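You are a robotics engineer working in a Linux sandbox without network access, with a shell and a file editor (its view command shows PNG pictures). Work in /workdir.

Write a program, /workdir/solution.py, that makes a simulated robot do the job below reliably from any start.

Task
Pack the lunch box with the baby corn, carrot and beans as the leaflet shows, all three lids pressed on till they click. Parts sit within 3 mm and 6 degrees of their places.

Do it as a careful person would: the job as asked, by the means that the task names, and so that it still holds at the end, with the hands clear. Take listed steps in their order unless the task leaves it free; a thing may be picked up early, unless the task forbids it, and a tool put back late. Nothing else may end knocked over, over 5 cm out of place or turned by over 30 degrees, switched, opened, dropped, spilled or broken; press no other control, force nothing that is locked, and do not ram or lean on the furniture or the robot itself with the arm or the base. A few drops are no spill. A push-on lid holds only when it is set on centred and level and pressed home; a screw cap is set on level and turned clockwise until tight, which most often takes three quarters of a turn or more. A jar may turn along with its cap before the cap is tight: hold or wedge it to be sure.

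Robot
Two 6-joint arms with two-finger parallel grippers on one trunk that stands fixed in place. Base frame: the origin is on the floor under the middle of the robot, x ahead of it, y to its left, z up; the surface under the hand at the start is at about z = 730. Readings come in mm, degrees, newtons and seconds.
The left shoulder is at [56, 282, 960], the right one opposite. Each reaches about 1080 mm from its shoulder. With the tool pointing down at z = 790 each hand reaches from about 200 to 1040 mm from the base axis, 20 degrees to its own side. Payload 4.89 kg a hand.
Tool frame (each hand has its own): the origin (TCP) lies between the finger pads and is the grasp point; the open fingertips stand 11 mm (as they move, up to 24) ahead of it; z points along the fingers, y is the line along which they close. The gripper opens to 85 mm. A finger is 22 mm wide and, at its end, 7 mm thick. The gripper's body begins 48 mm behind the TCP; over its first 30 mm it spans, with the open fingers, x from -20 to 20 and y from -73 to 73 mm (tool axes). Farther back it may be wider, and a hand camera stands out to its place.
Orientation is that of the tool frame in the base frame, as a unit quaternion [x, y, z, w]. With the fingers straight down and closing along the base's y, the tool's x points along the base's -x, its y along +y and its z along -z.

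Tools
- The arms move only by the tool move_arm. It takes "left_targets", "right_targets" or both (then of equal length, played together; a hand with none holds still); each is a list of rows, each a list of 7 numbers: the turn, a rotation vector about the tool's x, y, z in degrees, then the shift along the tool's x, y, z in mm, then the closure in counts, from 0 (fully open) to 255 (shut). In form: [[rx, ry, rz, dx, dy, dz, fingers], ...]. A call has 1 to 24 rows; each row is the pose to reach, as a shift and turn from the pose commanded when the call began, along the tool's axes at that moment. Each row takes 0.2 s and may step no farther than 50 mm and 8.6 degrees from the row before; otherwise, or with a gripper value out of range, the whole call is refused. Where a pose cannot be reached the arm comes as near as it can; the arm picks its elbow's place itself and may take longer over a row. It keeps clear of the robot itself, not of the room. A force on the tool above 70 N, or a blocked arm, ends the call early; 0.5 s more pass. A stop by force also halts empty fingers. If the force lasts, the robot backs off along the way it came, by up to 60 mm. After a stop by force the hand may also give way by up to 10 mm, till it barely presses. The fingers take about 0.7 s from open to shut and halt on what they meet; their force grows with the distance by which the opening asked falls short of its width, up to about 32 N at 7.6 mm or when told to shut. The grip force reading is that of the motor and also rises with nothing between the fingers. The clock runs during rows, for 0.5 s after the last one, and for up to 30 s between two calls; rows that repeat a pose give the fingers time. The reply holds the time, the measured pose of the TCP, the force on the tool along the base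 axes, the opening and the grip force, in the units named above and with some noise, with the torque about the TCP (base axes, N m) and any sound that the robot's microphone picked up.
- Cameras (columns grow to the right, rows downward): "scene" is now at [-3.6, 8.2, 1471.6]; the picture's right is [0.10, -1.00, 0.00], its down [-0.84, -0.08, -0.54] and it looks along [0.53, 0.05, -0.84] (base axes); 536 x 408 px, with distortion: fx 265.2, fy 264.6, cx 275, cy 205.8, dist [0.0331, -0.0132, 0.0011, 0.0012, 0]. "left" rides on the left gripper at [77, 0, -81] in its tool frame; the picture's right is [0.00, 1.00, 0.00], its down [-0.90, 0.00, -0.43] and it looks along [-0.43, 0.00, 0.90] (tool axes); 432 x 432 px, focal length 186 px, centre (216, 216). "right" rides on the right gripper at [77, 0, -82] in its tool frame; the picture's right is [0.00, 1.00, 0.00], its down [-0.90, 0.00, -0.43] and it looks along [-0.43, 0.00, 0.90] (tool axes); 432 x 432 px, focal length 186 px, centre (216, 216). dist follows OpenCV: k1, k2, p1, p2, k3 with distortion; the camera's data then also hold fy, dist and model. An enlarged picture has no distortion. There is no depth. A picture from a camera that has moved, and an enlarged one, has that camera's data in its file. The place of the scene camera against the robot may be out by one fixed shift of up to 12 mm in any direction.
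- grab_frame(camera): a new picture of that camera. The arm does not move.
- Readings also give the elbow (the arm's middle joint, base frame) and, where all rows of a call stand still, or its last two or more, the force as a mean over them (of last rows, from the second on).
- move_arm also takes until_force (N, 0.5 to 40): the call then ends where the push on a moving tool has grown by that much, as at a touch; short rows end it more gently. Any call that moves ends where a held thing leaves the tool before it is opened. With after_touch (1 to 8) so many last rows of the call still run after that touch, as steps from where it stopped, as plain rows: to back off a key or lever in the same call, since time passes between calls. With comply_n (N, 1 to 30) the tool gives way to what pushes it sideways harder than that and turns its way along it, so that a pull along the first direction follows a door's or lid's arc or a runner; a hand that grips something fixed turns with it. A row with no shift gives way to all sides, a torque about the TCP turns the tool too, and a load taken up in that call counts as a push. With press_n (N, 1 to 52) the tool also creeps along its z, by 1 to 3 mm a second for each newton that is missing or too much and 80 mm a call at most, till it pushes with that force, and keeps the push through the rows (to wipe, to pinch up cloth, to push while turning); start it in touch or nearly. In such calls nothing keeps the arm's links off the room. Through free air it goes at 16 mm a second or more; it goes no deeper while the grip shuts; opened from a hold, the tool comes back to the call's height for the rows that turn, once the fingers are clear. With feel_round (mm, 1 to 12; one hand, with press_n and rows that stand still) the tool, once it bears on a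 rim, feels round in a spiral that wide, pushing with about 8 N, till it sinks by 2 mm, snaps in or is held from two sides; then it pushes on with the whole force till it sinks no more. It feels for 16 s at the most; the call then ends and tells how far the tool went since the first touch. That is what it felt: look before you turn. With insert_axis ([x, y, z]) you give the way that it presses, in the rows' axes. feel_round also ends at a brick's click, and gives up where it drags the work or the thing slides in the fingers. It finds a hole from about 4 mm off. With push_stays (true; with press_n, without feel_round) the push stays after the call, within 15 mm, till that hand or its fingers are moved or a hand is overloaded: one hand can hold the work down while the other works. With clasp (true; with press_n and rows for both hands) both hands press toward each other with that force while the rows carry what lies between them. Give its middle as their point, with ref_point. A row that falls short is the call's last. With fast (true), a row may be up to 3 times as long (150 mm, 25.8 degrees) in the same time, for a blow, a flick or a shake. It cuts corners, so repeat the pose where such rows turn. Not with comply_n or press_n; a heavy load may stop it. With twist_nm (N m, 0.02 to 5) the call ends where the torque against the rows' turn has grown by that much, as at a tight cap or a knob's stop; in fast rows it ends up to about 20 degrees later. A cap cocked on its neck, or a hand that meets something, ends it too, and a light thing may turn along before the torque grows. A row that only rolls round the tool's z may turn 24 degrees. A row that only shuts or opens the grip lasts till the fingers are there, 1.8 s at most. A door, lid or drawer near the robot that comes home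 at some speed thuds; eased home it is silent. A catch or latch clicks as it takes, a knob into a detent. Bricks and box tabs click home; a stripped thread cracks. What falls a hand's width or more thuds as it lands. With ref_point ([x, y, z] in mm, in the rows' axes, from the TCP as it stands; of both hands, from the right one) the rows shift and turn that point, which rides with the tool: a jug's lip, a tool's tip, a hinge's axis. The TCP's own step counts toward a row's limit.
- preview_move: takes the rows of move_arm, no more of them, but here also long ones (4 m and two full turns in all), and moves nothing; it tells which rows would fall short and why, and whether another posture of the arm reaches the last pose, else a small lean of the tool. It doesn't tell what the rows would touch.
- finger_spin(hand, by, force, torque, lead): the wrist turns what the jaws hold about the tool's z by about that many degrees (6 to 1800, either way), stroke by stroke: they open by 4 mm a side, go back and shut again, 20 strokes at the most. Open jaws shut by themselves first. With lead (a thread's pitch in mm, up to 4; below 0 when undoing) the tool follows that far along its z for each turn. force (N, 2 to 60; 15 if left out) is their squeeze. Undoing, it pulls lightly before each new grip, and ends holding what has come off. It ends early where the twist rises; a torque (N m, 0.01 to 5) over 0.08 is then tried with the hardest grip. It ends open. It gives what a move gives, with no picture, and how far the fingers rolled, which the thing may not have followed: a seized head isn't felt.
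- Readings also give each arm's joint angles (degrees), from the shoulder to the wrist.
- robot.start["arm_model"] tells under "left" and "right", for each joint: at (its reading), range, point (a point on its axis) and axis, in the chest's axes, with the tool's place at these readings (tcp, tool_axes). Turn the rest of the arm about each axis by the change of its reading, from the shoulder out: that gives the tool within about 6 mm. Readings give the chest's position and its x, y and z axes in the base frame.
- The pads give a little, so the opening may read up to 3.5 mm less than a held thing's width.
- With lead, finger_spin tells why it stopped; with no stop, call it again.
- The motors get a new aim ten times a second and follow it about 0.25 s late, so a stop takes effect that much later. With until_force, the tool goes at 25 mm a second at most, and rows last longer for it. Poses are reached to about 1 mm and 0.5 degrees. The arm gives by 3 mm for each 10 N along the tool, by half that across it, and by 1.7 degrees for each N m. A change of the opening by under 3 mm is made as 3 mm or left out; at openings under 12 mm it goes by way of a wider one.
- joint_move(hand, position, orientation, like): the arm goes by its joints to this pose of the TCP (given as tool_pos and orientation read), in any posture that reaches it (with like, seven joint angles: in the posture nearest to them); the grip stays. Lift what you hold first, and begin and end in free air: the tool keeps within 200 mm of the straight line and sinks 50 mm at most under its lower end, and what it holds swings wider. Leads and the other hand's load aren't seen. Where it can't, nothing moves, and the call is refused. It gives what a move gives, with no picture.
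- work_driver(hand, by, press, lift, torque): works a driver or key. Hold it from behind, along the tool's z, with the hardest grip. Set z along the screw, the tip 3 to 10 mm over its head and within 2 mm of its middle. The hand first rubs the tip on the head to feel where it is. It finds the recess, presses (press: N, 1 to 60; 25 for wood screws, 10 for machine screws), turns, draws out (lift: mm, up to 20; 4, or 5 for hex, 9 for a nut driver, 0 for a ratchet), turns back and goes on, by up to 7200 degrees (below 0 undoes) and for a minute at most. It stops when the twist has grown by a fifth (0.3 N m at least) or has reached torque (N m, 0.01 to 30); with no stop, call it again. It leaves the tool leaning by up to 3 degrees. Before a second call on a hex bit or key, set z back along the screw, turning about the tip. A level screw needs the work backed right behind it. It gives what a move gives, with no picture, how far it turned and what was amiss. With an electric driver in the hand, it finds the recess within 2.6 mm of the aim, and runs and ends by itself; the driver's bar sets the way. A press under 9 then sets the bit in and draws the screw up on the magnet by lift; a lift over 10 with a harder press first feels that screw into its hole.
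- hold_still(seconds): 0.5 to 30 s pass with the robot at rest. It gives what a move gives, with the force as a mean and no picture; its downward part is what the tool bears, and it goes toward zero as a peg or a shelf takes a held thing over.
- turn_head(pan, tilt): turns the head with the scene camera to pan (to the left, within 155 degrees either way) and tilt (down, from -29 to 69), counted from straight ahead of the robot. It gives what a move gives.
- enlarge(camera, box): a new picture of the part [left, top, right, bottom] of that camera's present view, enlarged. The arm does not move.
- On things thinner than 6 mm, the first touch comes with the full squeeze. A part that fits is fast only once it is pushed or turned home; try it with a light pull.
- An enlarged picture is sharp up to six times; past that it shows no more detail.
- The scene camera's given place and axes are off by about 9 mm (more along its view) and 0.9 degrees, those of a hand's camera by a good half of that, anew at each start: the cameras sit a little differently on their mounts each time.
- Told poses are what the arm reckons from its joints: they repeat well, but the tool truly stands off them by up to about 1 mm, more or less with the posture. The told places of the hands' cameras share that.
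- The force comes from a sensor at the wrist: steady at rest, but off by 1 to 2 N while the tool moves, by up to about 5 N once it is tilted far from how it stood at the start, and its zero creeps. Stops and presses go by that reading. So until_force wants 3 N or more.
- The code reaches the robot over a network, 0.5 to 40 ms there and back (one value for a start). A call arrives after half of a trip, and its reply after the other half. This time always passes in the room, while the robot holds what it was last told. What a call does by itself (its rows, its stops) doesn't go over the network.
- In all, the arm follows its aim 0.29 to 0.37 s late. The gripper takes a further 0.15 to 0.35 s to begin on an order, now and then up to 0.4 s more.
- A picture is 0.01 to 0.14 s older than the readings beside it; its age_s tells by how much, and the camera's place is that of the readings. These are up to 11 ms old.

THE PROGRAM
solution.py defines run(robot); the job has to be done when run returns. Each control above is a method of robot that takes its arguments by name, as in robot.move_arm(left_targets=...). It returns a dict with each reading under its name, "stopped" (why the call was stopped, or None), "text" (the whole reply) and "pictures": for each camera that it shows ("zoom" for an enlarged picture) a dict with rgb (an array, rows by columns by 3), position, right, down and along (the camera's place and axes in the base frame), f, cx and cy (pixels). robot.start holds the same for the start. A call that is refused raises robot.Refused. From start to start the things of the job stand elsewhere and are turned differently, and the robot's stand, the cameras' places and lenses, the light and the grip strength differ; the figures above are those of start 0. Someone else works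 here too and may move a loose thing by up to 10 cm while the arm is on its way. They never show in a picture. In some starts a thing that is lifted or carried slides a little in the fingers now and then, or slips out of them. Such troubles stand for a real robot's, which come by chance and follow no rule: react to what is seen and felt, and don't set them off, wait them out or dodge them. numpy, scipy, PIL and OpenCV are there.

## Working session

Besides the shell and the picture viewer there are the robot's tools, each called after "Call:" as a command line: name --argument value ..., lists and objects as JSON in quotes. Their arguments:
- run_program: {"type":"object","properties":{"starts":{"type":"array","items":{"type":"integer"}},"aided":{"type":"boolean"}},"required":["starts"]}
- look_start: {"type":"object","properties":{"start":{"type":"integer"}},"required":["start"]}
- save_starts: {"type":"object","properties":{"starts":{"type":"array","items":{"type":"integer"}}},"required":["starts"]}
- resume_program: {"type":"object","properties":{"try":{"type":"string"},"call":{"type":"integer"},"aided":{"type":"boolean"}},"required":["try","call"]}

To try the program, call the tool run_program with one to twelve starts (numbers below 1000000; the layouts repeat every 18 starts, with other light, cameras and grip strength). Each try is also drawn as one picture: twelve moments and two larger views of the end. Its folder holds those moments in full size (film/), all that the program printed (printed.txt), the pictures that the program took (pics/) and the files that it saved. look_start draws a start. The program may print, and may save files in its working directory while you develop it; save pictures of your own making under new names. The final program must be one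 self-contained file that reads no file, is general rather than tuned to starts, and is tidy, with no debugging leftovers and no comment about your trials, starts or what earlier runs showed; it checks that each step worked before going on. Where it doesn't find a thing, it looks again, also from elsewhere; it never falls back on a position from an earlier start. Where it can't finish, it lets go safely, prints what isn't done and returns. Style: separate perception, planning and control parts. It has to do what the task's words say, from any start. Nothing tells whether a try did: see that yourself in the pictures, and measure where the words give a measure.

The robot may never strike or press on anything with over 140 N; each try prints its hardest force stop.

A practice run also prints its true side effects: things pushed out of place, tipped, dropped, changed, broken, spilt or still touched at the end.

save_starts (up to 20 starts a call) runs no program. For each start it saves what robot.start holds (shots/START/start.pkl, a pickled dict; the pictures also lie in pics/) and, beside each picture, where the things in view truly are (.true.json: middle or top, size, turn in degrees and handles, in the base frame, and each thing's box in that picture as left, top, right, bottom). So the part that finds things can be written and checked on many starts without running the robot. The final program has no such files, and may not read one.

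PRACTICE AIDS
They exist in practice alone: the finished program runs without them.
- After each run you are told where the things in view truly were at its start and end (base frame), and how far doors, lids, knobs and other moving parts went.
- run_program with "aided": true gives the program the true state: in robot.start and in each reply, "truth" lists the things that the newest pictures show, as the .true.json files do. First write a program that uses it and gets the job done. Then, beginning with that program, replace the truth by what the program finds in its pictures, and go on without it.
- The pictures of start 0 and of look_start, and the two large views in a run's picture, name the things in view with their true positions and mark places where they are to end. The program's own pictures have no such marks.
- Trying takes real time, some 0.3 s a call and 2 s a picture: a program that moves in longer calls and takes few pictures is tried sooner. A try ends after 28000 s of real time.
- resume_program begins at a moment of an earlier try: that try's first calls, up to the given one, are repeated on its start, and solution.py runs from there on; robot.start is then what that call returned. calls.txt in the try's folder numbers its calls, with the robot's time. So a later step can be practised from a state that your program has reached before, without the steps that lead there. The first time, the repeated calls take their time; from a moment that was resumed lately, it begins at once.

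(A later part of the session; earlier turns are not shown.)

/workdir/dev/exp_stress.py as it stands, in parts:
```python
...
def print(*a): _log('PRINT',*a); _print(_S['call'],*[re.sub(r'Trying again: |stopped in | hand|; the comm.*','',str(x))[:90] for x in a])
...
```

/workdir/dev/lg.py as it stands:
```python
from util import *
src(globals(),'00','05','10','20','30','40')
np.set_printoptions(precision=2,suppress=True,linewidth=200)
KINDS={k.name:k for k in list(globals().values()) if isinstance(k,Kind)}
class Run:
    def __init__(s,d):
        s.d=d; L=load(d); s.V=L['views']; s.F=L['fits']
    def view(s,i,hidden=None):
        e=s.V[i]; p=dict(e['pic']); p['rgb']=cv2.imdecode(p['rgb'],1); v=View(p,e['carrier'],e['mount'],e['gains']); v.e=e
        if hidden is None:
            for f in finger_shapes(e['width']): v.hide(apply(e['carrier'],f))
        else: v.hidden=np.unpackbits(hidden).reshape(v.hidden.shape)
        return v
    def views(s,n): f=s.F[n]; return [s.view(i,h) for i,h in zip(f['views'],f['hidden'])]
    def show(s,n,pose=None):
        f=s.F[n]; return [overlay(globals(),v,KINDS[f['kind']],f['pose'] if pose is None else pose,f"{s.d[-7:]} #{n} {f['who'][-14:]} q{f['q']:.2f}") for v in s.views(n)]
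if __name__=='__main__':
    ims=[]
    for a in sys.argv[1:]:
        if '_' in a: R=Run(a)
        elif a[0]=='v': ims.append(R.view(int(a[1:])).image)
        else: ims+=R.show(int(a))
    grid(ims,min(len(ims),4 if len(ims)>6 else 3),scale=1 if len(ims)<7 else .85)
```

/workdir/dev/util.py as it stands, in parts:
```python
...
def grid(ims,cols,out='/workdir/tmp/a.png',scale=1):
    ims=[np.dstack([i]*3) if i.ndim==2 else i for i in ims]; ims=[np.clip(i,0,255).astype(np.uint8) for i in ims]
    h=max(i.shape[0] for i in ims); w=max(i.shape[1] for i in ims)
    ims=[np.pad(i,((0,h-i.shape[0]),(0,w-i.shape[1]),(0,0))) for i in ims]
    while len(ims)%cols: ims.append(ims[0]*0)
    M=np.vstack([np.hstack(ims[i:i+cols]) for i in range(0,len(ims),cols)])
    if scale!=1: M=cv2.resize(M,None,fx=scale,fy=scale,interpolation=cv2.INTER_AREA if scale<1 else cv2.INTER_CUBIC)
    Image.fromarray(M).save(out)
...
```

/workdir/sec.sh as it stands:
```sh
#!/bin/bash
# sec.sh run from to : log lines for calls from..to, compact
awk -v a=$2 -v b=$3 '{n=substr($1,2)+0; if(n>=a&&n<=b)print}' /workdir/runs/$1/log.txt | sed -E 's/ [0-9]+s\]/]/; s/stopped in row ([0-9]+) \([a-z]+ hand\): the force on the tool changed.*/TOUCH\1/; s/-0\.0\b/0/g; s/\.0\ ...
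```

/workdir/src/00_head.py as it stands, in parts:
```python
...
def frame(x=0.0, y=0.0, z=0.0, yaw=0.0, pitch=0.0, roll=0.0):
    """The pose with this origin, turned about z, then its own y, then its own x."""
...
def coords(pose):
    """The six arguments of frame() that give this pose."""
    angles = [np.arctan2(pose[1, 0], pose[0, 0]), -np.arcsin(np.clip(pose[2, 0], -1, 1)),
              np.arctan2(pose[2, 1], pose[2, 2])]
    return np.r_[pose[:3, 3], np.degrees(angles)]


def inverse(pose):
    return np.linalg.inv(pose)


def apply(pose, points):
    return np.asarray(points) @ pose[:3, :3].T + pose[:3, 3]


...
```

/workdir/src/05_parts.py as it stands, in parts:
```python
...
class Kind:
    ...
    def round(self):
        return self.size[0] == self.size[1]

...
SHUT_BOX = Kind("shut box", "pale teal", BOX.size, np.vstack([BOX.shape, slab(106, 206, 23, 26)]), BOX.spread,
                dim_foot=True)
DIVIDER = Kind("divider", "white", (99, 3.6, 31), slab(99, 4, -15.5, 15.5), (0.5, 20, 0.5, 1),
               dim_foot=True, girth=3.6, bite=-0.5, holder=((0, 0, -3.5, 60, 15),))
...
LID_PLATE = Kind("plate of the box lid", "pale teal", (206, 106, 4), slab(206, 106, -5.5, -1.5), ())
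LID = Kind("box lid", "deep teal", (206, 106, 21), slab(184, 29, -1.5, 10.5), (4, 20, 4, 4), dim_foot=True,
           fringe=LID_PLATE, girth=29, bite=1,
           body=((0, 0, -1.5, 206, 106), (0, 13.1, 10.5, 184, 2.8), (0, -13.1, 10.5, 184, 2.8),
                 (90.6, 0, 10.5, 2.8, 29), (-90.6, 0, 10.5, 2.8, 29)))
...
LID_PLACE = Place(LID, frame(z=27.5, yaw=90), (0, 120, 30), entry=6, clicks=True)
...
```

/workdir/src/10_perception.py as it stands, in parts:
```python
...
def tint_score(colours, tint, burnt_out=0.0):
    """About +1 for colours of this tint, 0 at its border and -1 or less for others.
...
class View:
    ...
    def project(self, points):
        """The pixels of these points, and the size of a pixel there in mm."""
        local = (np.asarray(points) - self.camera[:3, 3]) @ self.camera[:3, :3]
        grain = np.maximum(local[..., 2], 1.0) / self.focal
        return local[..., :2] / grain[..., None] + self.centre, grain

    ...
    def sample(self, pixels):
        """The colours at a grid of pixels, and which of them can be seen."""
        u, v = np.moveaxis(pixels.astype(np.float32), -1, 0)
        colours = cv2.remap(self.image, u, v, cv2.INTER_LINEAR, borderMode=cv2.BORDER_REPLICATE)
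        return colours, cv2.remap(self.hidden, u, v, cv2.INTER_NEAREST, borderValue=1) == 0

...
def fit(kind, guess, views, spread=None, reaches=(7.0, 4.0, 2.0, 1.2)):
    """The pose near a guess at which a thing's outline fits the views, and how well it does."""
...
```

```bash
cd /workdir && ./sec.sh 035_start105 640 762 190 | grep -vE "travel|settle |identify|recognise|inspect" | sed -E 's/ T \[[^]]*\]//' | cut -c1-150
```

```text
[640] r probe 7 [713.2,-245.8,776.4,89.7,-0.1,0.1] F [0.7,-0.4,0.6] w 41.2 0.1 
[641] r grip 1 [713.1,-245.8,776.4,89.7,-0.1,0.1] F [0.7,-1,1.1] w 29.2 36.1 
[643] fit #326 check_hold box lid [448.2,31,820.4,88.3,0.1,-0.1] d [0.5,-0.1,0,0.2,0,0] q 0.92
[643] fit #327 check_hold box lid [448.1,30.5,819,88.3,0.1,-0.1] d [0,0,-1.4,0.1,0,0] q 0.92
[643] fit #328 check_hold box lid [448.2,31,820.3,88.3,-0.1,-0.1] d [0.5,-0.1,-0.1,0.2,-0.3,0] q 0.92
[644] fit #329 check_base/measure box [568.3,26.5,764,-2.2,0,0] d [-0.6,0.4,0,0,0,0] q 1
[645] r move 5 [568.1,25.9,844.7,87.6,0.1,-0.1] F [0.4,-0.4,-0.6] w 29.2 35.7 
[646] r seat 2 [567.9,26.1,828,87.6,0.1,-0.1] F [1,0.5,-0.3] w 29.2 35.7 
[647] SETTLE 1 [0.09,0.24,-0.4,-0.06,0.16,-0.08] [0.11,-0.06,-0.1,0.1,-0.24,0.01]
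[648] r seat/probe 10 [568.5,25.9,816.5,87.6,-0.2,0] F [1.1,-0.1,1.3] w 29.2 35.3 TOUCH10
[649] r let_go/grip 1 [568.5,25.9,816.5,87.6,-0.2,0] F [1,0,0.6] w 33.1 0 
[652] fit #330 check/check_part/check_base/measure shut box [568.7,26,764,-2.2,0,0] d [0.5,-0.5,0,0,0,0] q 0.98
[653] fit #331 check/check_part/measure box lid [568.6,26,791.5,87.8,0,0] d [0,0.1,0,0,0,0] q 0.99
[655] r press_home/probe 10 [568.8,25.9,812.9,87.7,-0.2,-0.1] F [0.9,0.1,1.4] w 44.5 0.3 TOUCH10
[656] r press_home/press 1 [568.9,26,812.8,87.7,-0.1,-0.1] F [0.2,-0.3,4.5] w 44.5 0.8 
[657] r press_home/press 1 [569.3,26.2,812.6,87.7,-0.1,-0.1] F [0.2,-0.7,10.7] w 44.8 1 
[658] r press_home/press 1 [569.2,26.3,812.5,87.7,-0.1,-0.1] F [0,-1.5,15.2] w 45.2 2.3 
[659] r press_home/press 1 [569.8,26.1,812,87.9,0,0] F [-0.7,-2.9,20] w 40.9 5.7 heard: snap
[660] r press_home/press 5 [568.7,26,817.9,87.9,0,0] F [0.7,-0.1,-0.8] w 44.5 0 
[660] PLACED box lid [0,0.1,0,0,0,0]
[660] ===== chopstick [0,4.7,3.5,180]
[670] GRASP chopstick [464.8,-245.3,753.5,-89.9,0,0] hold [0,0,-21,-180,0,0] 18.5 -6.5
[672] r probe 7 [465.5,-245.5,774.6,90,-0.1,0.2] F [0.6,0.2,0.5] w 18 0.1 
[673] r grip 1 [465.4,-245.5,774.6,90,-0.1,0.2] F [0.9,0,0.5] w 6.5 34.5 
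[675] fit #335 check_hold chopstick [528.6,27.7,845,-92.1,0.1,0] d [0,0,0,0,0,0] q 1
[675] fit #336 check_hold chopstick [528.6,27.7,845.2,-92.1,0.1,0] d [0,0,0.2,0,0,0] q 1
[675] fit #337 check_hold chopstick [528.6,27.7,845.1,-92.1,-0.7,0] d [0,0,0.1,0,-0.8,0] q 1
[676] fit #338 check_base/measure box lid [568.3,26.7,791.5,88,0,0] d [0.7,0.3,0,0.2,0,0] q 0.94
[676] RELEASE [0,0,11.5,-0.1]
[677] r lower 6 [563.8,26.7,839.9,87.9,-0.2,0] F [1.2,0,0.2] w 6.5 34.6 
[681] SETTLE 4 [0,-0.18,0.3,-0.14,-0.08,0] [-0.11,-0.09,0,-0.14,0.16,-0.08]
[682] r lower/probe 5 [563.8,26.8,828.1,87.9,0.1,-0.1] F [0.8,0.1,0.2] w 6.5 35.1 
[683] r let_go/grip 1 [563.7,27,827.2,87.9,0.1,-0.1] F [1.2,-0.1,0.5] w 10.1 0.1 
[686] fit #339 check/tidy/check_row/check_base/measure box lid [569,26.6,791.5,87.9,0,0] d [-0.1,-0.7,0,-0.2,0,0] q 0.96
[687] ROW chopstick v195 [[-0.3,-0.6,0.2]] true []
[687] PLACED chopstick [-0.3,-0.6,0,0.2,0,0]
[687] ===== chopstick [0,-4.7,3.5,180]
[696] GRASP chopstick [504.9,-245.7,753.5,-90,0,0] hold [0,0,-21,-180,0,0] 18.5 -6.5
[698] r probe 7 [505.1,-245.6,774.3,90.4,-0.4,-0.1] F [1.6,-0.3,0.6] w 18 0 
[699] r grip 1 [505.1,-245.6,774.2,90.4,-0.4,-0.1] F [1.4,-0.5,0.4] w 6.5 35 
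[701] fit #344 check_hold chopstick [539.3,28,844.7,-92.2,-0.4,-0.2] d [-0.2,0,0,0,0,0] q 1
[701] fit #345 check_hold chopstick [539.3,27.8,843.4,-92.2,-0.4,-0.2] d [0,0,-1.3,0,0,0] q 1
[701] fit #346 check_hold chopstick [539.4,28.2,844.3,-92.2,0.3,-0.2] d [-0.4,0,-0.4,0,0.6,0] q 1
[702] fit #347 check_base/measure box lid [568.9,26.4,791.5,88,0,0] d [-0.2,0.1,0,0.1,0,0] q 0.97
[702] RELEASE [0,0,12,-0.4]
[703] r lower 6 [573.9,25.8,839.2,87.7,-0.4,-0.1] F [1.3,0,0.7] w 6.5 34.8 
[705] SETTLE 2 [-0.27,-0.38,-0.5,-0.23,0,-0.07] [-0.18,-0.08,-0.1,0.09,0.08,0.01]
[706] r lower/probe 4 [573.3,25.9,828,88.1,-0.3,0] F [1.1,0,0.6] w 6.5 34.6 
[707] r let_go/grip 1 [573.3,25.8,828,88.1,-0.3,0] F [0.8,0.4,0.6] w 10.1 0.1 
[710] fit #348 check/tidy/check_row/check_base/measure box lid [569,26.6,791.5,87.8,0,0] d [0.2,-0.1,0,-0.1,0,0] q 0.96
[711] ROW chopstick v202 [[-0.1,-0.7,0.5],[0.3,-0.2,-0.1]] true []
[711] PLACED chopstick [0.3,-0.2,0,-0.1,0,0]
[711] ===== chopstick cover [0,0,6.5,0]
[720] GRASP chopstick cover [605.7,-245.9,749,90,0,0] hold [0,0,-18.5,0,0,0] 47.6 -6.5
[722] r probe 7 [606,-246.1,768.1,90.2,0.2,0] F [1.3,-0.1,0.2] w 48.1 0.1 
[723] r grip 1 [606,-246.1,768.2,90.2,0.2,0] F [0.8,-0.2,0.8] w 35.6 35.3 
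[725] fit #354 check_hold chopstick cover [473.9,30.3,829.2,87.9,-0.4,0] d [0.1,-0.1,0,0,0,0] q 1
[725] fit #355 check_hold chopstick cover [473.8,30.2,829.5,87.9,-0.4,0] d [0,-0.1,0.3,0,0,0] q 1
[725] fit #356 check_hold chopstick cover [473.9,30.3,828.8,87.9,0.8,0] d [0.1,-0.2,-0.4,0,1.2,0] q 1
[726] fit #357 check_base/measure box lid [565.2,26.8,791.5,88.4,0,0] d [0.1,3.8,0,0.6,0,0] q 0.59
[727] r move 5 [565.9,26.6,847.9,88.4,-0.1,0.1] F [0.6,-0.3,-0.1] w 35.6 35.9 
[728] r seat 2 [564.8,26.6,836.8,88.4,0.4,0.1] F [1,-0.2,0.3] w 35.6 35.9 
[735] SETTLE 7 [0.04,0.27,0.6,0,0.24,0.08] [0.14,0.07,0.3,0,0.24,0.08]
[736] r seat/probe 14 [565.3,26.7,828,88.4,0.2,-0.1] F [1.1,-0.4,0.7] w 35.6 36 TOUCH8
[737] r seat/probe 8 [565.3,26.7,828,88.4,0.2,-0.1] F [1.3,0,0.8] w 35.6 35.9 TOUCH3
[738] r seat/rub 23 [565.4,26.5,827.9,88.4,0.2,-0.2] F [1.2,0.1,3.3] w 35.6 35.7 
[739] r seat/probe 8 [565.4,26.4,827.9,88.4,0.2,-0.1] F [1.4,0.1,1.1] w 35.6 35.7 TOUCH3
[740] r seat/rub 23 [565.9,26.3,828,88.4,0.2,-0.3] F [2,-1.2,2.9] w 35.6 35.4 
[741] r seat/probe 8 [565.7,26.3,828,88.4,0.2,-0.4] F [1,0.2,0.8] w 35.6 35.6 TOUCH3
[742] r seat/rub 23 [565.9,26.1,828,88.3,0.2,0] F [2.3,-0.6,2.7] w 35.6 35.9 
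[743] r seat/probe 8 [565.9,26.3,828.1,88.4,0.2,0.1] F [1.2,-0.2,1.4] w 35.6 35.7 TOUCH3
[743] PRINT Trying again: the chopstick cover does not go in
[744] r recover 3 [565.9,26.3,828.1,88.4,0.2,0.1] F [1,-0.2,0.4] w 35.6 35.9 
[745] r recover 2 [565,26.5,845.2,88.4,0.2,0.1] F [1.2,-0.6,-0.8] w 35.6 35.4 
[745] ===== chopstick cover [0,0,6.5,0]
[747] fit #358 check_hold chopstick cover [470.7,29.6,827.9,88.4,0,0.1] d [0,0,0,0,0,0] q 0.99
[747] fit #359 check_hold chopstick cover [470.7,29.6,828.2,88.4,0,0.1] d [0,0,0.3,0,0,0] q 0.99
[747] fit #360 check_hold chopstick cover [470.7,29.6,827.6,88.4,1.1,0.1] d [0.1,0,-0.3,0,1.1,0] q 0.99
[748] fit #361 check_base/measure box lid [565.6,26.8,791.5,88.4,0,0] d [-0.1,-0.3,0,0,0,0] q 0.59
[749] r move 5 [564.9,26.3,846.7,88.4,-0.3,-0.2] F [1,0.1,-0.2] w 35.6 35.5 
[750] r seat 2 [564.9,26.3,836.9,88.4,0.2,-0.2] F [0.8,-0.3,-0.1] w 35.6 35.2 
[752] SETTLE 2 [-0.18,0.48,0.7,-0.03,0,-0.16] [0.03,-0.02,0.3,-0.03,0,-0.16]
[753] r seat/probe 14 [565.7,26.5,828.1,88.4,0.2,-0.2] F [1.2,-0.2,1.2] w 35.6 36.2 TOUCH8
[754] r seat/probe 8 [565.6,26.5,828.1,88.4,0.2,-0.2] F [1,-0.2,1.1] w 35.6 34.8 TOUCH3
[755] r seat/rub 23 [566.1,26.4,828.1,88.2,0.2,-0.3] F [1.7,-1.3,3.7] w 35.6 35.7 
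[756] r seat/probe 8 [566,26.4,828.1,88.4,0.2,-0.2] F [1.4,0,1.4] w 35.6 35.7 TOUCH3
[757] r seat/rub 23 [566.3,26.3,828.2,88.3,0.2,-0.4] F [2.1,0.3,2.7] w 35.6 35.8 
[758] r seat/probe 8 [566,26.2,828.3,88.4,0.2,-0.2] F [1,-0.1,1.3] w 35.6 35 TOUCH3
[759] r seat/rub 23 [566.4,26.3,828.2,88.4,0.2,-0.4] F [1.9,-1.5,3.1] w 35.6 35.3 
[760] r seat/probe 8 [565.8,26.1,828.2,88.4,0.2,-0.5] F [0.7,-0.3,0.4] w 35.6 35.4 TOUCH3
[760] PRINT Trying again: the chopstick cover does not go in
[761] r recover 3 [565.9,26.2,828.3,88.4,0.2,0] F [0.7,0,0.5] w 35.6 36.2 
[762] r recover 2 [565.3,26.4,844.5,88.4,0.2,0] F [1.4,0,-0.3] w 35.6 35.8 
```

```bash
cd /workdir/dev && grep -h "put/check_base/measure box lid" ../runs/035_*/log.txt | awk '{print $NF}' | tr '\n' ' '; python lg.py 035_start105 357 348 347
```

```text
0.97 0.99 0.81 0.96 0.99 0.89 0.94 0.97 0.59 0.59 0.59 0.58 0.57 0.59 0.57 0.58 0.97 1.0 0.79 0.97 1.0 0.84 0.97 0.97 0.88 0.95 0.99 0.92 0.97 1.0 0.82 
```

View /workdir/tmp/a.png

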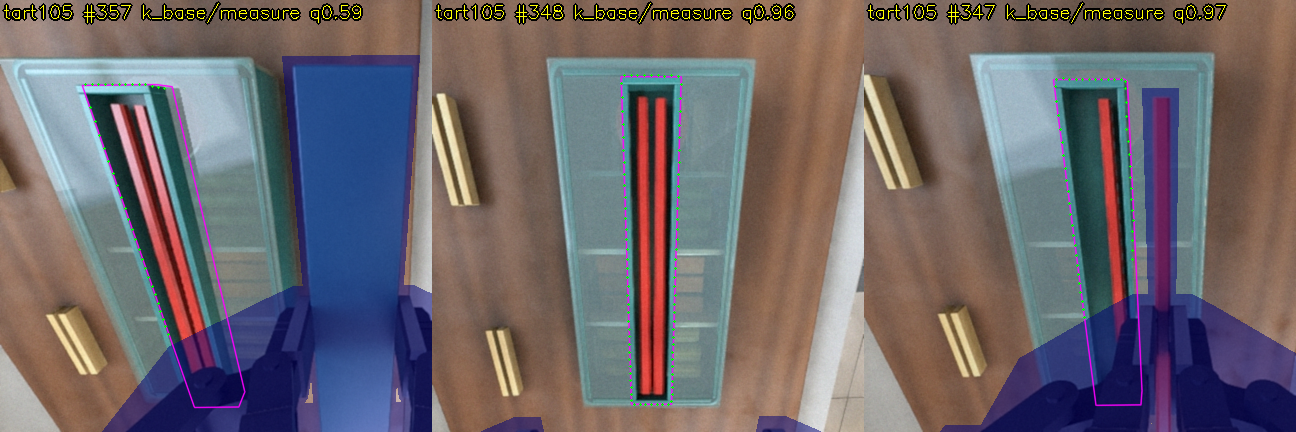

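```bash
cd /workdir/dev && cat > t1.py <<'E'
from lg import *
for s in (101,104,105,106,107,109,110,111):
    R=Run(f'035_start{s}')
    n=[i for i,f in enumerate(R.F) if f['kind']=='box lid' and f['who']=='put/check_base/measure'][2]
    f=R.F[n]; V=R.views(n); out=[]
    for K,g in ((LID,f['guess']),(LID_PLATE,f['guess']),(SHUT_BOX,f['guess']@inverse(LID_PLACE.pose))):
      for re_ in ((7,4,2,1.2),(1.5,1.2)):
        p,q=fit(K,g,V,(10,10,0,5,0,0),re_); out.append(f"{np.round(coords(inverse(g)@p)[[0,1,3]],1)} {q:.2f}")
    print(s,' | '.join(out))
    if s==105:
        v=V[0]; pts=np.array([[(x,y,10.5) for y in np.arange(6,22,1.)] for x in (-70,-40,-10)])
        c,_=v.sample(v.project(apply(f['guess'],pts*[1,-1,1]))[0]); print(np.round(tint_score(c,'deep teal'),1)); print(c[1,5:11])
E
python t1.py
```

```text
101 [ 0.   0.3 -0. ] 0.81 | [0.  0.1 0.2] 0.86 | [0.1 0.5 0.1] 0.72 | [0.1 0.5 0.1] 0.72 | [-0.6  0.1  0.1] 0.96 | [-0.6  0.1  0.1] 0.96
104 [-0.1  0.2  0. ] 0.89 | [-0.1  0.2  0.1] 0.89 | [ 0.   0.8 -0.1] 0.68 | [ 0.   0.9 -0.1] 0.70 | [-0.9  0.  -0.1] 0.92 | [-0.9  0.  -0.1] 0.93
105 [0.1 3.8 0.6] 0.59 | [0.2 0.7 0.3] 0.90 | [ 0.2  4.6 -0. ] 0.73 | [0.3 1.3 0.3] 0.76 | [-4.3  0.2  0.3] 0.76 | [-1.3  0.3  0.3] 0.94
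[[ 0.4  0.5  0.4  0.5  0.5  0.6 -0.2 -0.3 -0.3 -0.6 -0.7 -0.6 -0.6 -0.6 -0.6 -0.6]
 [ 0.7  0.5  0.5  0.3  0.5  0.3 -0.1 -0.1 -0.2 -0.5 -0.7 -0.6 -0.7 -0.6 -0.6 -0.6]
 [ 0.5  0.6  0.6  0.5  0.5  0.4  0.3  0.3  0.1 -0.4 -0.7 -0.7 -0.7 -0.7 -0.7 -0.7]]
[[ 45.69  80.02  82.41]
 [119.57 168.78 179.01]
 [128.19 181.28 196.29]
 [129.56 173.3  181.51]
 [106.86 128.92 129.12]
 [109.19 122.96 120.47]]
106 [-0.1  0.2  0.1] 0.79 | [-0.1  0.1  0.2] 0.81 | [-0.   6.4 -1.2] 0.59 | [-0.   0.5  0.1] 0.75 | [-0.4 -0.   0.1] 0.94 | [-0.4 -0.   0.1] 0.94
107 [-0.1 -0.1  0.1] 0.84 | [-0.1 -0.2  0.2] 0.84 | [0.  0.2 0.1] 0.70 | [0.  0.2 0.1] 0.70 | [-0.1  0.   0.1] 0.96 | [-0.1  0.   0.1] 0.96
109 [-0.3  0.3  0.1] 0.88 | [-0.3  0.3  0.1] 0.88 | [-0.2  0.7  0.1] 0.68 | [-0.2  0.7  0.1] 0.68 | [-0.7 -0.2  0.1] 0.90 | [-0.7 -0.2  0.1] 0.90
110 [0.2 0.3 0.1] 0.92 | [0.2 0.3 0.1] 0.92 | [ 0.3  0.7 -0. ] 0.74 | [ 0.3  0.7 -0. ] 0.75 | [-0.7  0.3  0. ] 0.97 | [-0.7  0.3  0. ] 0.97
111 [-0.1  0.4  0.2] 0.82 | [-0.1  0.3  0.3] 0.88 | [-0.   4.4  0.1] 0.73 | [-0.   0.7  0.2] 0.74 | [-0.9 -0.   0.4] 0.79 | [-0.7 -0.   0.2] 0.96
```

```bash
cd /workdir && grep -E "CAL|NOTE div" runs/035_start108/log.txt | head -4 | cut -c1-200; ./sec.sh 035_start108 66 200 190 | grep -vE "travel|settle |recognise" | sed -E 's/ T \[[^]]*\]//' | cut -c1-140 | awk '!/check_hold/ || ++n%3==1'
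```

```text
[15 20s] CAL [-0.03, 2.36, 5.76, 0.09, -0.42, 0.0] [474.21, -19.56, 764.0, 0.06, -0.0, 0.0] 1.0
[43 60s] CAL [0.68, -0.42, 0.5, 0.16, -0.13, 0.04] [472.86, -19.26, 764.0, 0.02, -0.0, 0.0] 1.0
[70 65s] NOTE divider [[597.0, -94.0, 758.0, 90.0], [598.0, 56.0, 758.0, 90.0]] of [([597.0, -94.0], 0.78), ([598.0, 56.0], 0.77), ([597.0, 56.0], 0.76), ([598.0, -94.0], 0.76), ([404.0, 251.0], 0.62)
[223 260s] NOTE divider [[602.0, -380.0, 758.0, 7.0]] of [([602.0, -380.0], 0.83), ([617.0, -379.0], 0.77), ([549.0, -339.0], 0.59), ([836.0, 109.0], 0.56), ([835.0, 216.0], 0.34), ([795.0, 23.0], 0.3
[66] identify #120 survey/sightings bean [454.5,382.3,747,52.7,16.9,0] d [0.3,-0.1,0,0,16.9,0] q 0.92
[69] identify #126 survey/sightings bean [359.8,41.7,747,123.3,2,0] d [0.1,0,0,-0.5,2,0] q 0.96
[70] fit #129 survey/detect_broad board [502.8,-19.8,736,0.1,0,0] d [-1.5,-8,0,0.1,0,0] q 0.75
[70] NOTE divider [[597,-94,758,90],[598,56,758,90]] of [([597,-94],0.78),([598,56],0.77),([597,56],0.76),([598,-94],0.76),([404,251],0.62),
[70] NOTE baby corn [[542,196,749,171],[404,251,749,-67],[672,287,749,27]] of [([542,196],1),([404,251],0.98),([672,287],0.9),([362,36],0),(
[70] NOTE carrot [[368,-61,748,98],[361,390,748,76],[475,291,748,63]] of [([368,-61],1),([361,390],1),([367,-61],1),([475,291],0.89),([541,1
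[70] NOTE bean [[581,396,747,2],[360,42,747,123],[454,382,747,53]] of [([581,396],1),([360,42],0.96),([454,382],0.92),([366,33],0.73),([404,
[70] NOTE sauce pot [[321,-265,749,180]] of [([321,-265],0.84)]
[70] NOTE sauce pot lid [[450,-344,748,90]] of [([450,-344],1)]
[70] NOTE box lid [] of [([509,-293],0.36)]
[70] NOTE chopstick [[406,-295,754,-90],[366,-295,754,-90]] of [([406,-295],1),([366,-295],1)]
[70] NOTE chopstick cover [[508,-294,749,90]] of [([508,-294],1)]
[70] ===== divider [0,40,-2.5,0]
[76] identify #130 inspect/sight divider [598.2,-94.9,757.5,90,0,-0.2] d [-2.2,3.2,0,0.5,0,-0.2] q 0.75
[79] fit #131 inspect divider [598.3,-94.9,757.5,90,0,-0.4] d [0,-0.1,0,0,0,-0.2] q 0.75
[80] GRASP divider [598.3,-94.9,757.5,90,0,0] hold [0,0,-23.7,0,0,0] 15.6 -6.5
[82] r probe 7 [598.8,-94.6,781.1,89.8,0.1,0.1] F [0.5,-0.6,-0.2] w 15.5 0.1 
[83] r grip 1 [598.4,-94.6,781.1,90.3,0.1,0.2] F [-2.2,0,0.4] w 3.6 39.3 
[85] fit #133 check_hold divider [507.7,20.5,835.7,0.4,-0.1,0.4] d [0,0,0,0,0,0] q 0.53
[86] fit #136 check_base/measure box [474.3,-19.5,764,0.1,0,0] d [1.4,-0.2,0,0.1,0,0] q 1
[87] r move 3 [474.1,20,859.7,0.3,0.1,-0.2] F [0.8,-0.4,-0.5] w 3.6 39.2 
[88] r seat 3 [482.3,22.5,855.7,-0.1,-2.1,0.3] F [13.4,-0.7,38.8] w 3.6 39.2 
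[91] SETTLE 3 [7.76,2.01,19.49,-0.22,-2.14,0.35] [0.17,-0.18,5.58,-0.1,0.03,0.11]
[92] r seat/probe 24 [475.6,20.5,839.8,0,0.1,0.1] F [0.1,-0.6,0.7] w 3.6 38.9 TOUCH4
[93] r seat/probe 24 [475.7,20.6,839.8,0,0,0.1] F [0,-0.4,0.4] w 3.6 39.3 TOUCH3
[94] r seat/rub 23 [476.1,20.2,839.6,-0.1,0.1,0.2] F [0.7,0.2,2.2] w 3.6 39.5 
[95] r seat/probe 24 [476.1,20.3,839.6,-0.1,0,0.2] F [0.3,0.3,-0.3] w 3.6 39.4 TOUCH3
[96] r seat/rub 23 [475.9,20.4,839.4,0,0.1,0] F [0.3,-0.9,2.3] w 3.6 39 
[97] r seat/probe 24 [475.9,20.4,839.4,-0.1,0,0.1] F [0.6,0,0.4] w 3.6 38.8 TOUCH3
[98] r seat/rub 23 [476.1,20.4,839.2,0,0.2,0] F [-0.2,-1.3,3.4] w 3.6 39.3 
[99] r seat/probe 24 [476.1,20.4,839.1,0,0.2,0.1] F [0.4,-0.6,0.6] w 3.6 39.5 TOUCH3
[99] PRINT Trying again: the divider does not go in
[100] r recover 3 [476.1,20.4,839.1,0,0.2,0.1] F [-0.5,-0.4,0.2] w 3.6 39.3 
[101] r recover 2 [476,20.5,845.1,0,0.2,0.1] F [0.7,-0.2,-0.9] w 3.6 39.5 
[101] ===== divider [0,40,-2.5,0]
[103] fit #137 check_hold divider [512.3,20.3,836.3,0,-0.8,0.2] d [0,0,0,0,0,0] q 0.78
[104] fit #140 check_base/measure box [471.9,-19.6,764,0.4,0,0] d [-2.3,-0.1,0,0.3,0,0] q 1
[105] r move 4 [473,20.9,864.5,0.5,-0.3,0.1] F [1,0.3,-0.5] w 3.6 39.3 
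[106] r seat 3 [473.5,20.7,838.6,0.5,-0.1,0] F [0.3,-0.7,7.8] w 3.6 38.7 
[113] SETTLE 7 [1.52,0.31,2.38,0.07,-0.19,0] [0.22,0.02,2.18,-0.04,-0.2,0.11]
[114] r seat/probe 24 [471.9,20.3,838.4,0.3,0,-0.3] F [1.7,1,0.4] w 3.6 39.7 TOUCH3
[115] r seat/probe 24 [471.2,19.6,838.2,0.3,0.1,-0.3] F [1,0.5,-0.5] w 3.6 39.6 TOUCH3
[116] r seat/rub 23 [471.3,19.4,838,0.7,0.5,-0.5] F [1.5,-0.2,2.9] w 3.6 39.4 
[117] r seat/probe 24 [471.3,19.5,838,0.7,0.6,-0.5] F [0.7,-0.2,0.5] w 3.6 39.8 TOUCH3
[118] r seat/rub 23 [470.8,19.2,837.9,0.7,0.6,-0.6] F [1.2,-0.1,2.9] w 3.6 39 
[119] r seat/probe 24 [470.7,19.2,837.9,0.7,0.6,-0.5] F [0.3,0,0.1] w 3.6 39.2 TOUCH3
[120] r seat/rub 23 [470.5,19.3,837.8,0.7,0.6,-0.6] F [1.4,-0.1,2.8] w 3.6 39.3 
[121] r seat/probe 24 [470.5,19.3,837.8,0.7,0.6,-0.5] F [0.6,-0.1,-0.3] w 3.6 38.7 TOUCH3
[121] PRINT Trying again: the divider does not go in
[122] r recover 3 [470.5,19.4,837.8,0.7,0.6,-0.5] F [0.2,-0.3,-0.1] w 3.6 38.8 
[123] r recover 2 [470.8,19.1,845.1,0.7,0.5,-0.6] F [-0.2,-0.2,-0.6] w 3.6 40.1 
[126] r recover/lay_aside/probe 11 [473.9,121.3,824.7,0.7,-1.9,0.3] F [0.6,-1,-0.2] w 3.6 39.5 TOUCH4
[127] r recover/lay_aside/let_go/grip 1 [473.8,121.3,825.1,0.7,-1.9,0.3] F [0.4,-0.9,0] w 14 0.1 
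[127] ===== divider [0,40,-2.5,0]
[133] identify #141 inspect/sight divider [465,130.7,757.5,11.5,0,-0.3] d [1.2,3,0,9.2,0,-0.3] q 0.54
[134] identify #142 inspect/sight divider [487.5,135.2,757.5,11.4,0,-0.2] d [-3.4,0.1,0,11.4,0,-0.2] q 0.43
[135] identify #143 inspect/sight divider [487.7,135.3,757.5,11.5,0,-0.2] d [-4.6,-6.5,0,0.3,0,-0.2] q 0.43
[136] identify #144 inspect/sight divider [331.2,193.3,757.5,90,0,0] d [10.3,1.6,0,-4.1,0,0] q 0.44
[137] identify #145 inspect/sight divider [467.8,129.8,757.5,9.2,0,-0.9] d [5.4,9.7,0,8.6,0,-0.9] q 0.52
[141] identify #146 inspect/sight divider [461.5,120.9,757.6,-179.2,0,0] d [1,-0.8,0.1,3.9,0,0] q 0.84
[144] fit #147 inspect divider [464.2,121,757.7,-179.1,0,-0.1] d [-2.6,0,0.2,0.1,0,-0.1] q 0.14
[146] identify #149 inspect/sight divider [476.4,113.2,757.6,-7,0,0] d [-12.1,2.8,0,-7,0,0] q 0.58
[149] fit #150 inspect divider [476.4,113.3,757.6,-7,-0.1,0] d [0,0,0,0,-0.1,0.1] q 0.14
[151] identify #152 inspect/sight divider [479.1,104.9,757.6,136,0,-0.1] d [-0.4,0.8,0,3.9,0,-0.1] q 0.1
[152] identify #153 inspect/sight divider [477.4,128.7,757.6,7.6,0,-0.4] d [-0.5,0.5,0,7.6,0,-0.4] q 0.51
[153] identify #154 inspect/sight divider [465.8,115.8,757.5,-7.6,0,0.1] d [-10.9,1.2,-0.1,-0.5,0,0.1] q 0.27
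[156] fit #155 inspect divider [476.4,113.2,757.5,-7,0,0] d [0,0,0,0,0,0] q 0.06
[158] identify #157 inspect/sight divider [453.8,125.9,757.6,8.7,0,-0.4] d [-1.7,2.2,0,8.7,0,-0.4] q 0.63
[158] PRINT Trying again: the divider is not where it was
[159] l recover 3 [470.3,63.4,864.6,-7.1,0.3,0.3] F [0,0.9,-1.6] w 85.3 0 
[160] l recover 2 [470.3,63.4,864.6,-7.1,0.3,0.3] F [0.2,0.8,-1.7] w 85.3 0.2 
[160] ===== divider [0,40,-2.5,0]
[165] identify #158 inspect/sight divider [596.7,55.6,757.5,90,0,-0.1] d [3.7,3.2,0,0.5,0,-0.1] q 0.78
[168] fit #159 inspect divider [596.8,55.6,757.4,90,0,-0.2] d [0,-0.1,-0.1,0,0,-0.1] q 0.76
[169] GRASP divider [596.8,55.6,757.5,90,0,0] hold [0,0,-23.7,-180,0,0] 15.6 -6.5
[171] l probe 7 [597.5,55.1,780.9,-90,0,0] F [-1,0.8,-0.8] w 15.5 0.2 
[172] l grip 1 [596.9,54.9,780.9,-90,0,-0.2] F [-1,1.2,-1] w 3.6 39.3 
[173] PRINT Trying again: stopped in row 9 (left hand): the held thing left the tool; the commanded pose is now the measured one
[174] l recover 3 [559.7,41.2,850.7,-52.6,-0.1,0.1] F [0.3,0.7,-1.5] w 0 35.7 
[175] l recover 2 [559.7,41.2,850.8,-52.6,-0.1,0.1] F [0.4,0.9,-1.6] w 0 35.7 
[175] ===== divider [0,40,-2.5,0]
[180] identify #161 inspect/sight divider [578.8,48.9,757.5,108.3,0,-0.3] d [-2.9,2.2,0,5.3,0,-0.3] q 1
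[183] fit #162 inspect divider [579.2,49,757.1,108.2,0,-0.3] d [-0.1,-0.3,-0.4,0,0.1,0] q 1
[184] GRASP divider [579.2,49,757.5,108.2,0,0] hold [0,0,-23.7,-180,0,0] 15.6 -6.5
[186] l probe 7 [579.5,48.9,781.1,-71.7,-0.1,-0.2] F [0.7,1.2,-1] w 15.5 0.2 
[187] l grip 1 [579.4,48.8,781.1,-71.7,0.3,-0.1] F [0.4,0.6,-1.5] w 3.6 39.5 
[189] fit #164 check_hold divider [506.4,20.8,836.4,-179.8,0.2,-0.2] d [0,0,0,0,0,0] q 0.82
[190] fit #167 check_base/measure box [470,-29.3,764,0.8,0,0] d [-2,-9.7,0,0.4,0,0] q 0.09
[193] fit #168 check_base/find_box/detect_broad box [461.2,23.3,766.4,1,0,0] d [-0.6,3.2,2.4,-0.2,0,0] q 0.91
[194] PRINT Trying again: the box is not where it was
[195] l recover 3 [479.6,439.7,1030.2,0.2,0.1,0.1] F [0.4,0.7,-2.1] w 3.6 39.6 
[196] l recover 2 [479.6,439.7,1030.2,0.2,0.1,0.1] F [0.6,0.8,-1.7] w 3.6 39.3 
[196] ===== divider [0,40,-2.5,0]
[198] fit #169 check_hold divider [494.7,63.8,836.8,-179.2,0.7,0.2] d [0,0,0,0,0,0] q 0.82
[199] fit #172 check_base/measure box [459.5,23.3,764,1,0,0] d [-1.7,0.1,0,0.1,0,0] q 0.9
[200] l move 4 [459.3,63.1,860.7,0.8,0.3,0.3] F [-0.3,0.8,-0.7] w 3.6 39.7 
```

```bash
cd /workdir/dev && python lg.py 035_start108 131 133 136 137 146 168
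```

```text
(no output)
```

View /workdir/tmp/a.png

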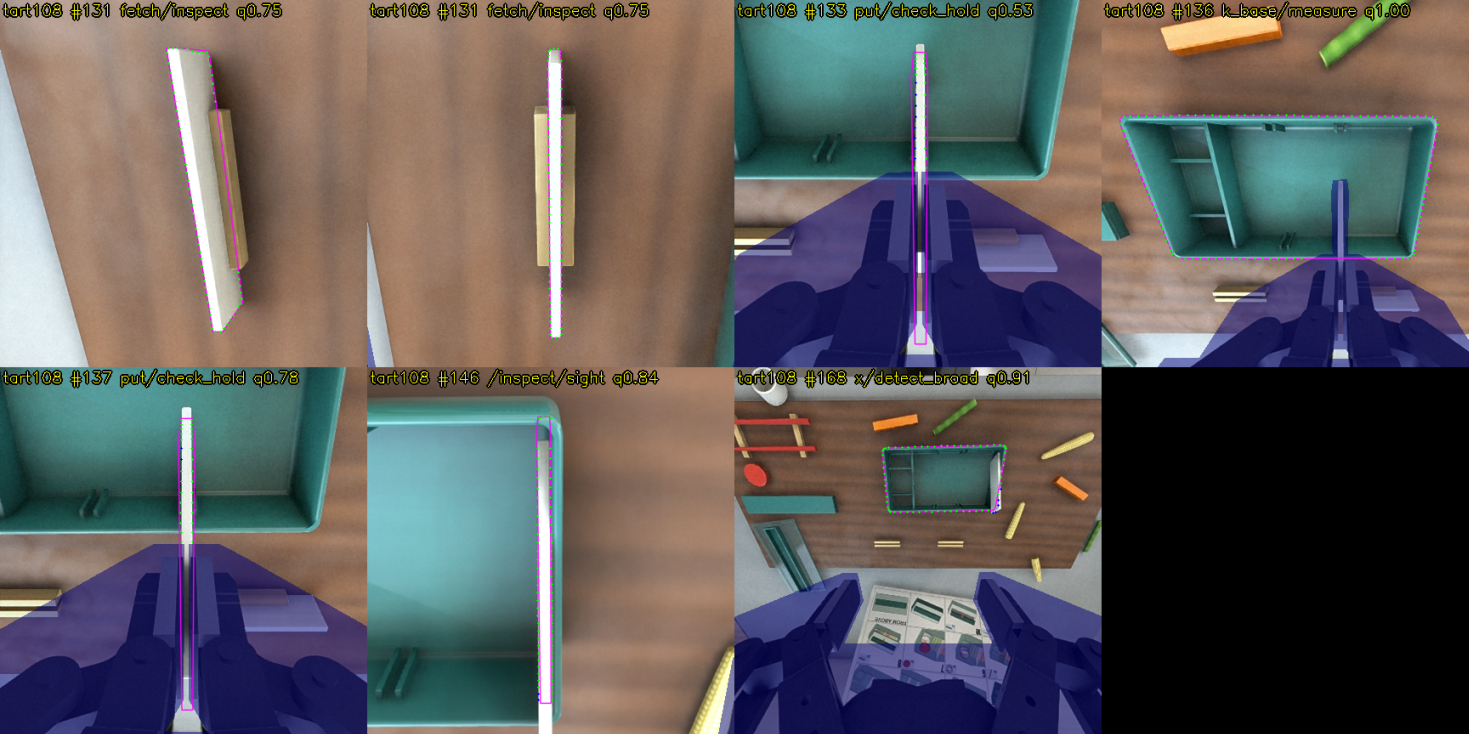

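```bash
cd /workdir/dev && grep -E "check_hold" ../runs/035_start108/log.txt | head -6 | cut -c1-170; ../sec.sh 035_start108 84 84; ../sec.sh 035_start108 123 126; cat > t2.py <<'E'
from lg import *
R=Run('035_start108'); ims=[]
for n in (133,137):
    f=R.F[n]; V=R.views(n); g=f['guess']; best=None
    for p0 in (-40,-30,-20,-10,0,10,20,30,40):
        h=V[0].carrier; piv=h@frame(z=-12); g2=piv@frame(pitch=p0)@inverse(piv)@g
        p,q=fit(DIVIDER,g2,V,(8,.5,5,.5,12,0)); print(n,p0,np.round(coords(inverse(g)@p),1),round(q,2))
        if not best or q>best[0]: best=(q,p)
    ims+=[V[0].image]+R.show(n,best[1])
grid([cv2.resize(i[:,150:290],None,fx=2,fy=2) for i in ims],4)
E
python t2.py
```

```text
[85 95s] fit #133 put/check_hold divider [507.7, 20.5, 835.7, 0.4, -0.1, 0.4] d [0.0, -0.0, 0.0, 0.0, 0.0, 0.0] q 0.53
[85 95s] fit #134 put/check_hold divider [507.7, 20.6, 831.6, 0.4, -0.1, 0.4] d [-0.0, 0.0, -4.1, -0.0, 0.0, 0.0] q 0.69
[85 95s] fit #135 put/check_hold divider [504.5, 20.6, 830.5, 0.3, -10.5, 0.4] d [-3.2, 0.0, -5.2, -0.0, -10.4, 0.0] q 0.73
[103 127s] fit #137 put/check_hold divider [512.3, 20.3, 836.3, -0.0, -0.8, 0.2] d [0.0, 0.0, 0.0, -0.0, 0.0, 0.0] q 0.78
[103 127s] fit #138 put/check_hold divider [512.3, 20.3, 832.1, -0.0, -0.8, 0.2] d [-0.0, 0.0, -4.2, -0.0, -0.0, 0.0] q 0.86
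[103 127s] fit #139 put/check_hold divider [507.9, 20.3, 831.2, -0.1, -10.8, 0.2] d [-4.4, 0.0, -5.0, -0.0, -10.1, 0.0] q 0.94
[84] r travel 17 [508,20.4,859.3,0.3,0,0.3] F [0.4,0,-0.2] T [0.02,0.06,0.02] w 3.6 39.6 
[123] r recover 2 [470.8,19.1,845.1,0.7,0.5,-0.6] F [-0.2,-0.2,-0.6] T [0.05,-0.04,0] w 3.6 40.1 
[125] r recover/lay_aside/travel 8 [473.1,121,828.3,0.7,-1.8,0.2] F [20.5,-5.9,34.4] T [-0.15,-0.4,0.13] w 3.6 39 
[126] r recover/lay_aside/probe 11 [473.9,121.3,824.7,0.7,-1.9,0.3] F [0.6,-1,-0.2] T [0.15,0.08,0.02] w 3.6 39.5 TOUCH4
133 -40 [  9.9   0.    1.   -0.  -49.6   0. ] 0.79
133 -30 [ -2.1   0.1  -6.8  -0.  -39.3   0. ] 0.95
133 -20 [ -1.4   0.1  -5.7  -0.  -33.3   0. ] 0.89
133 -10 [ -1.2   0.1  -5.2  -0.  -26.1   0. ] 0.86
133 0 [ -3.2   0.   -5.2  -0.  -10.4   0. ] 0.73
133 10 [-2.3  0.1 -4.5 -0.  -4.6 -0. ] 0.83
133 20 [-1.9  0.  -4.9 -0.  15.8 -0. ] 0.89
133 30 [-5.8  0.  -2.2 -0.  30.5 -0. ] 0.92
133 40 [-6.6  0.1  0.7 -0.1 32.4 -0. ] 0.95
137 -40 [ 11.1  -0.    2.7   0.  -44.   -0. ] 0.79
137 -30 [  9.4  -0.    0.3   0.  -37.5  -0. ] 0.8
137 -20 [  7.    0.   -1.5   0.  -29.9   0. ] 0.74
137 -10 [  5.1   0.   -2.6  -0.  -21.4   0. ] 0.76
137 0 [ -4.4   0.   -5.   -0.  -10.1  -0. ] 0.94
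137 10 [-3.3  0.  -4.3 -0.  -4.1 -0. ] 0.95
137 20 [-2.6  0.  -3.8 -0.   4.4 -0. ] 0.97
137 30 [-3.1  0.  -3.2 -0.  15.8 -0. ] 0.98
137 40 [-7.4  0.  -0.2 -0.  32.  -0. ] 0.93
```

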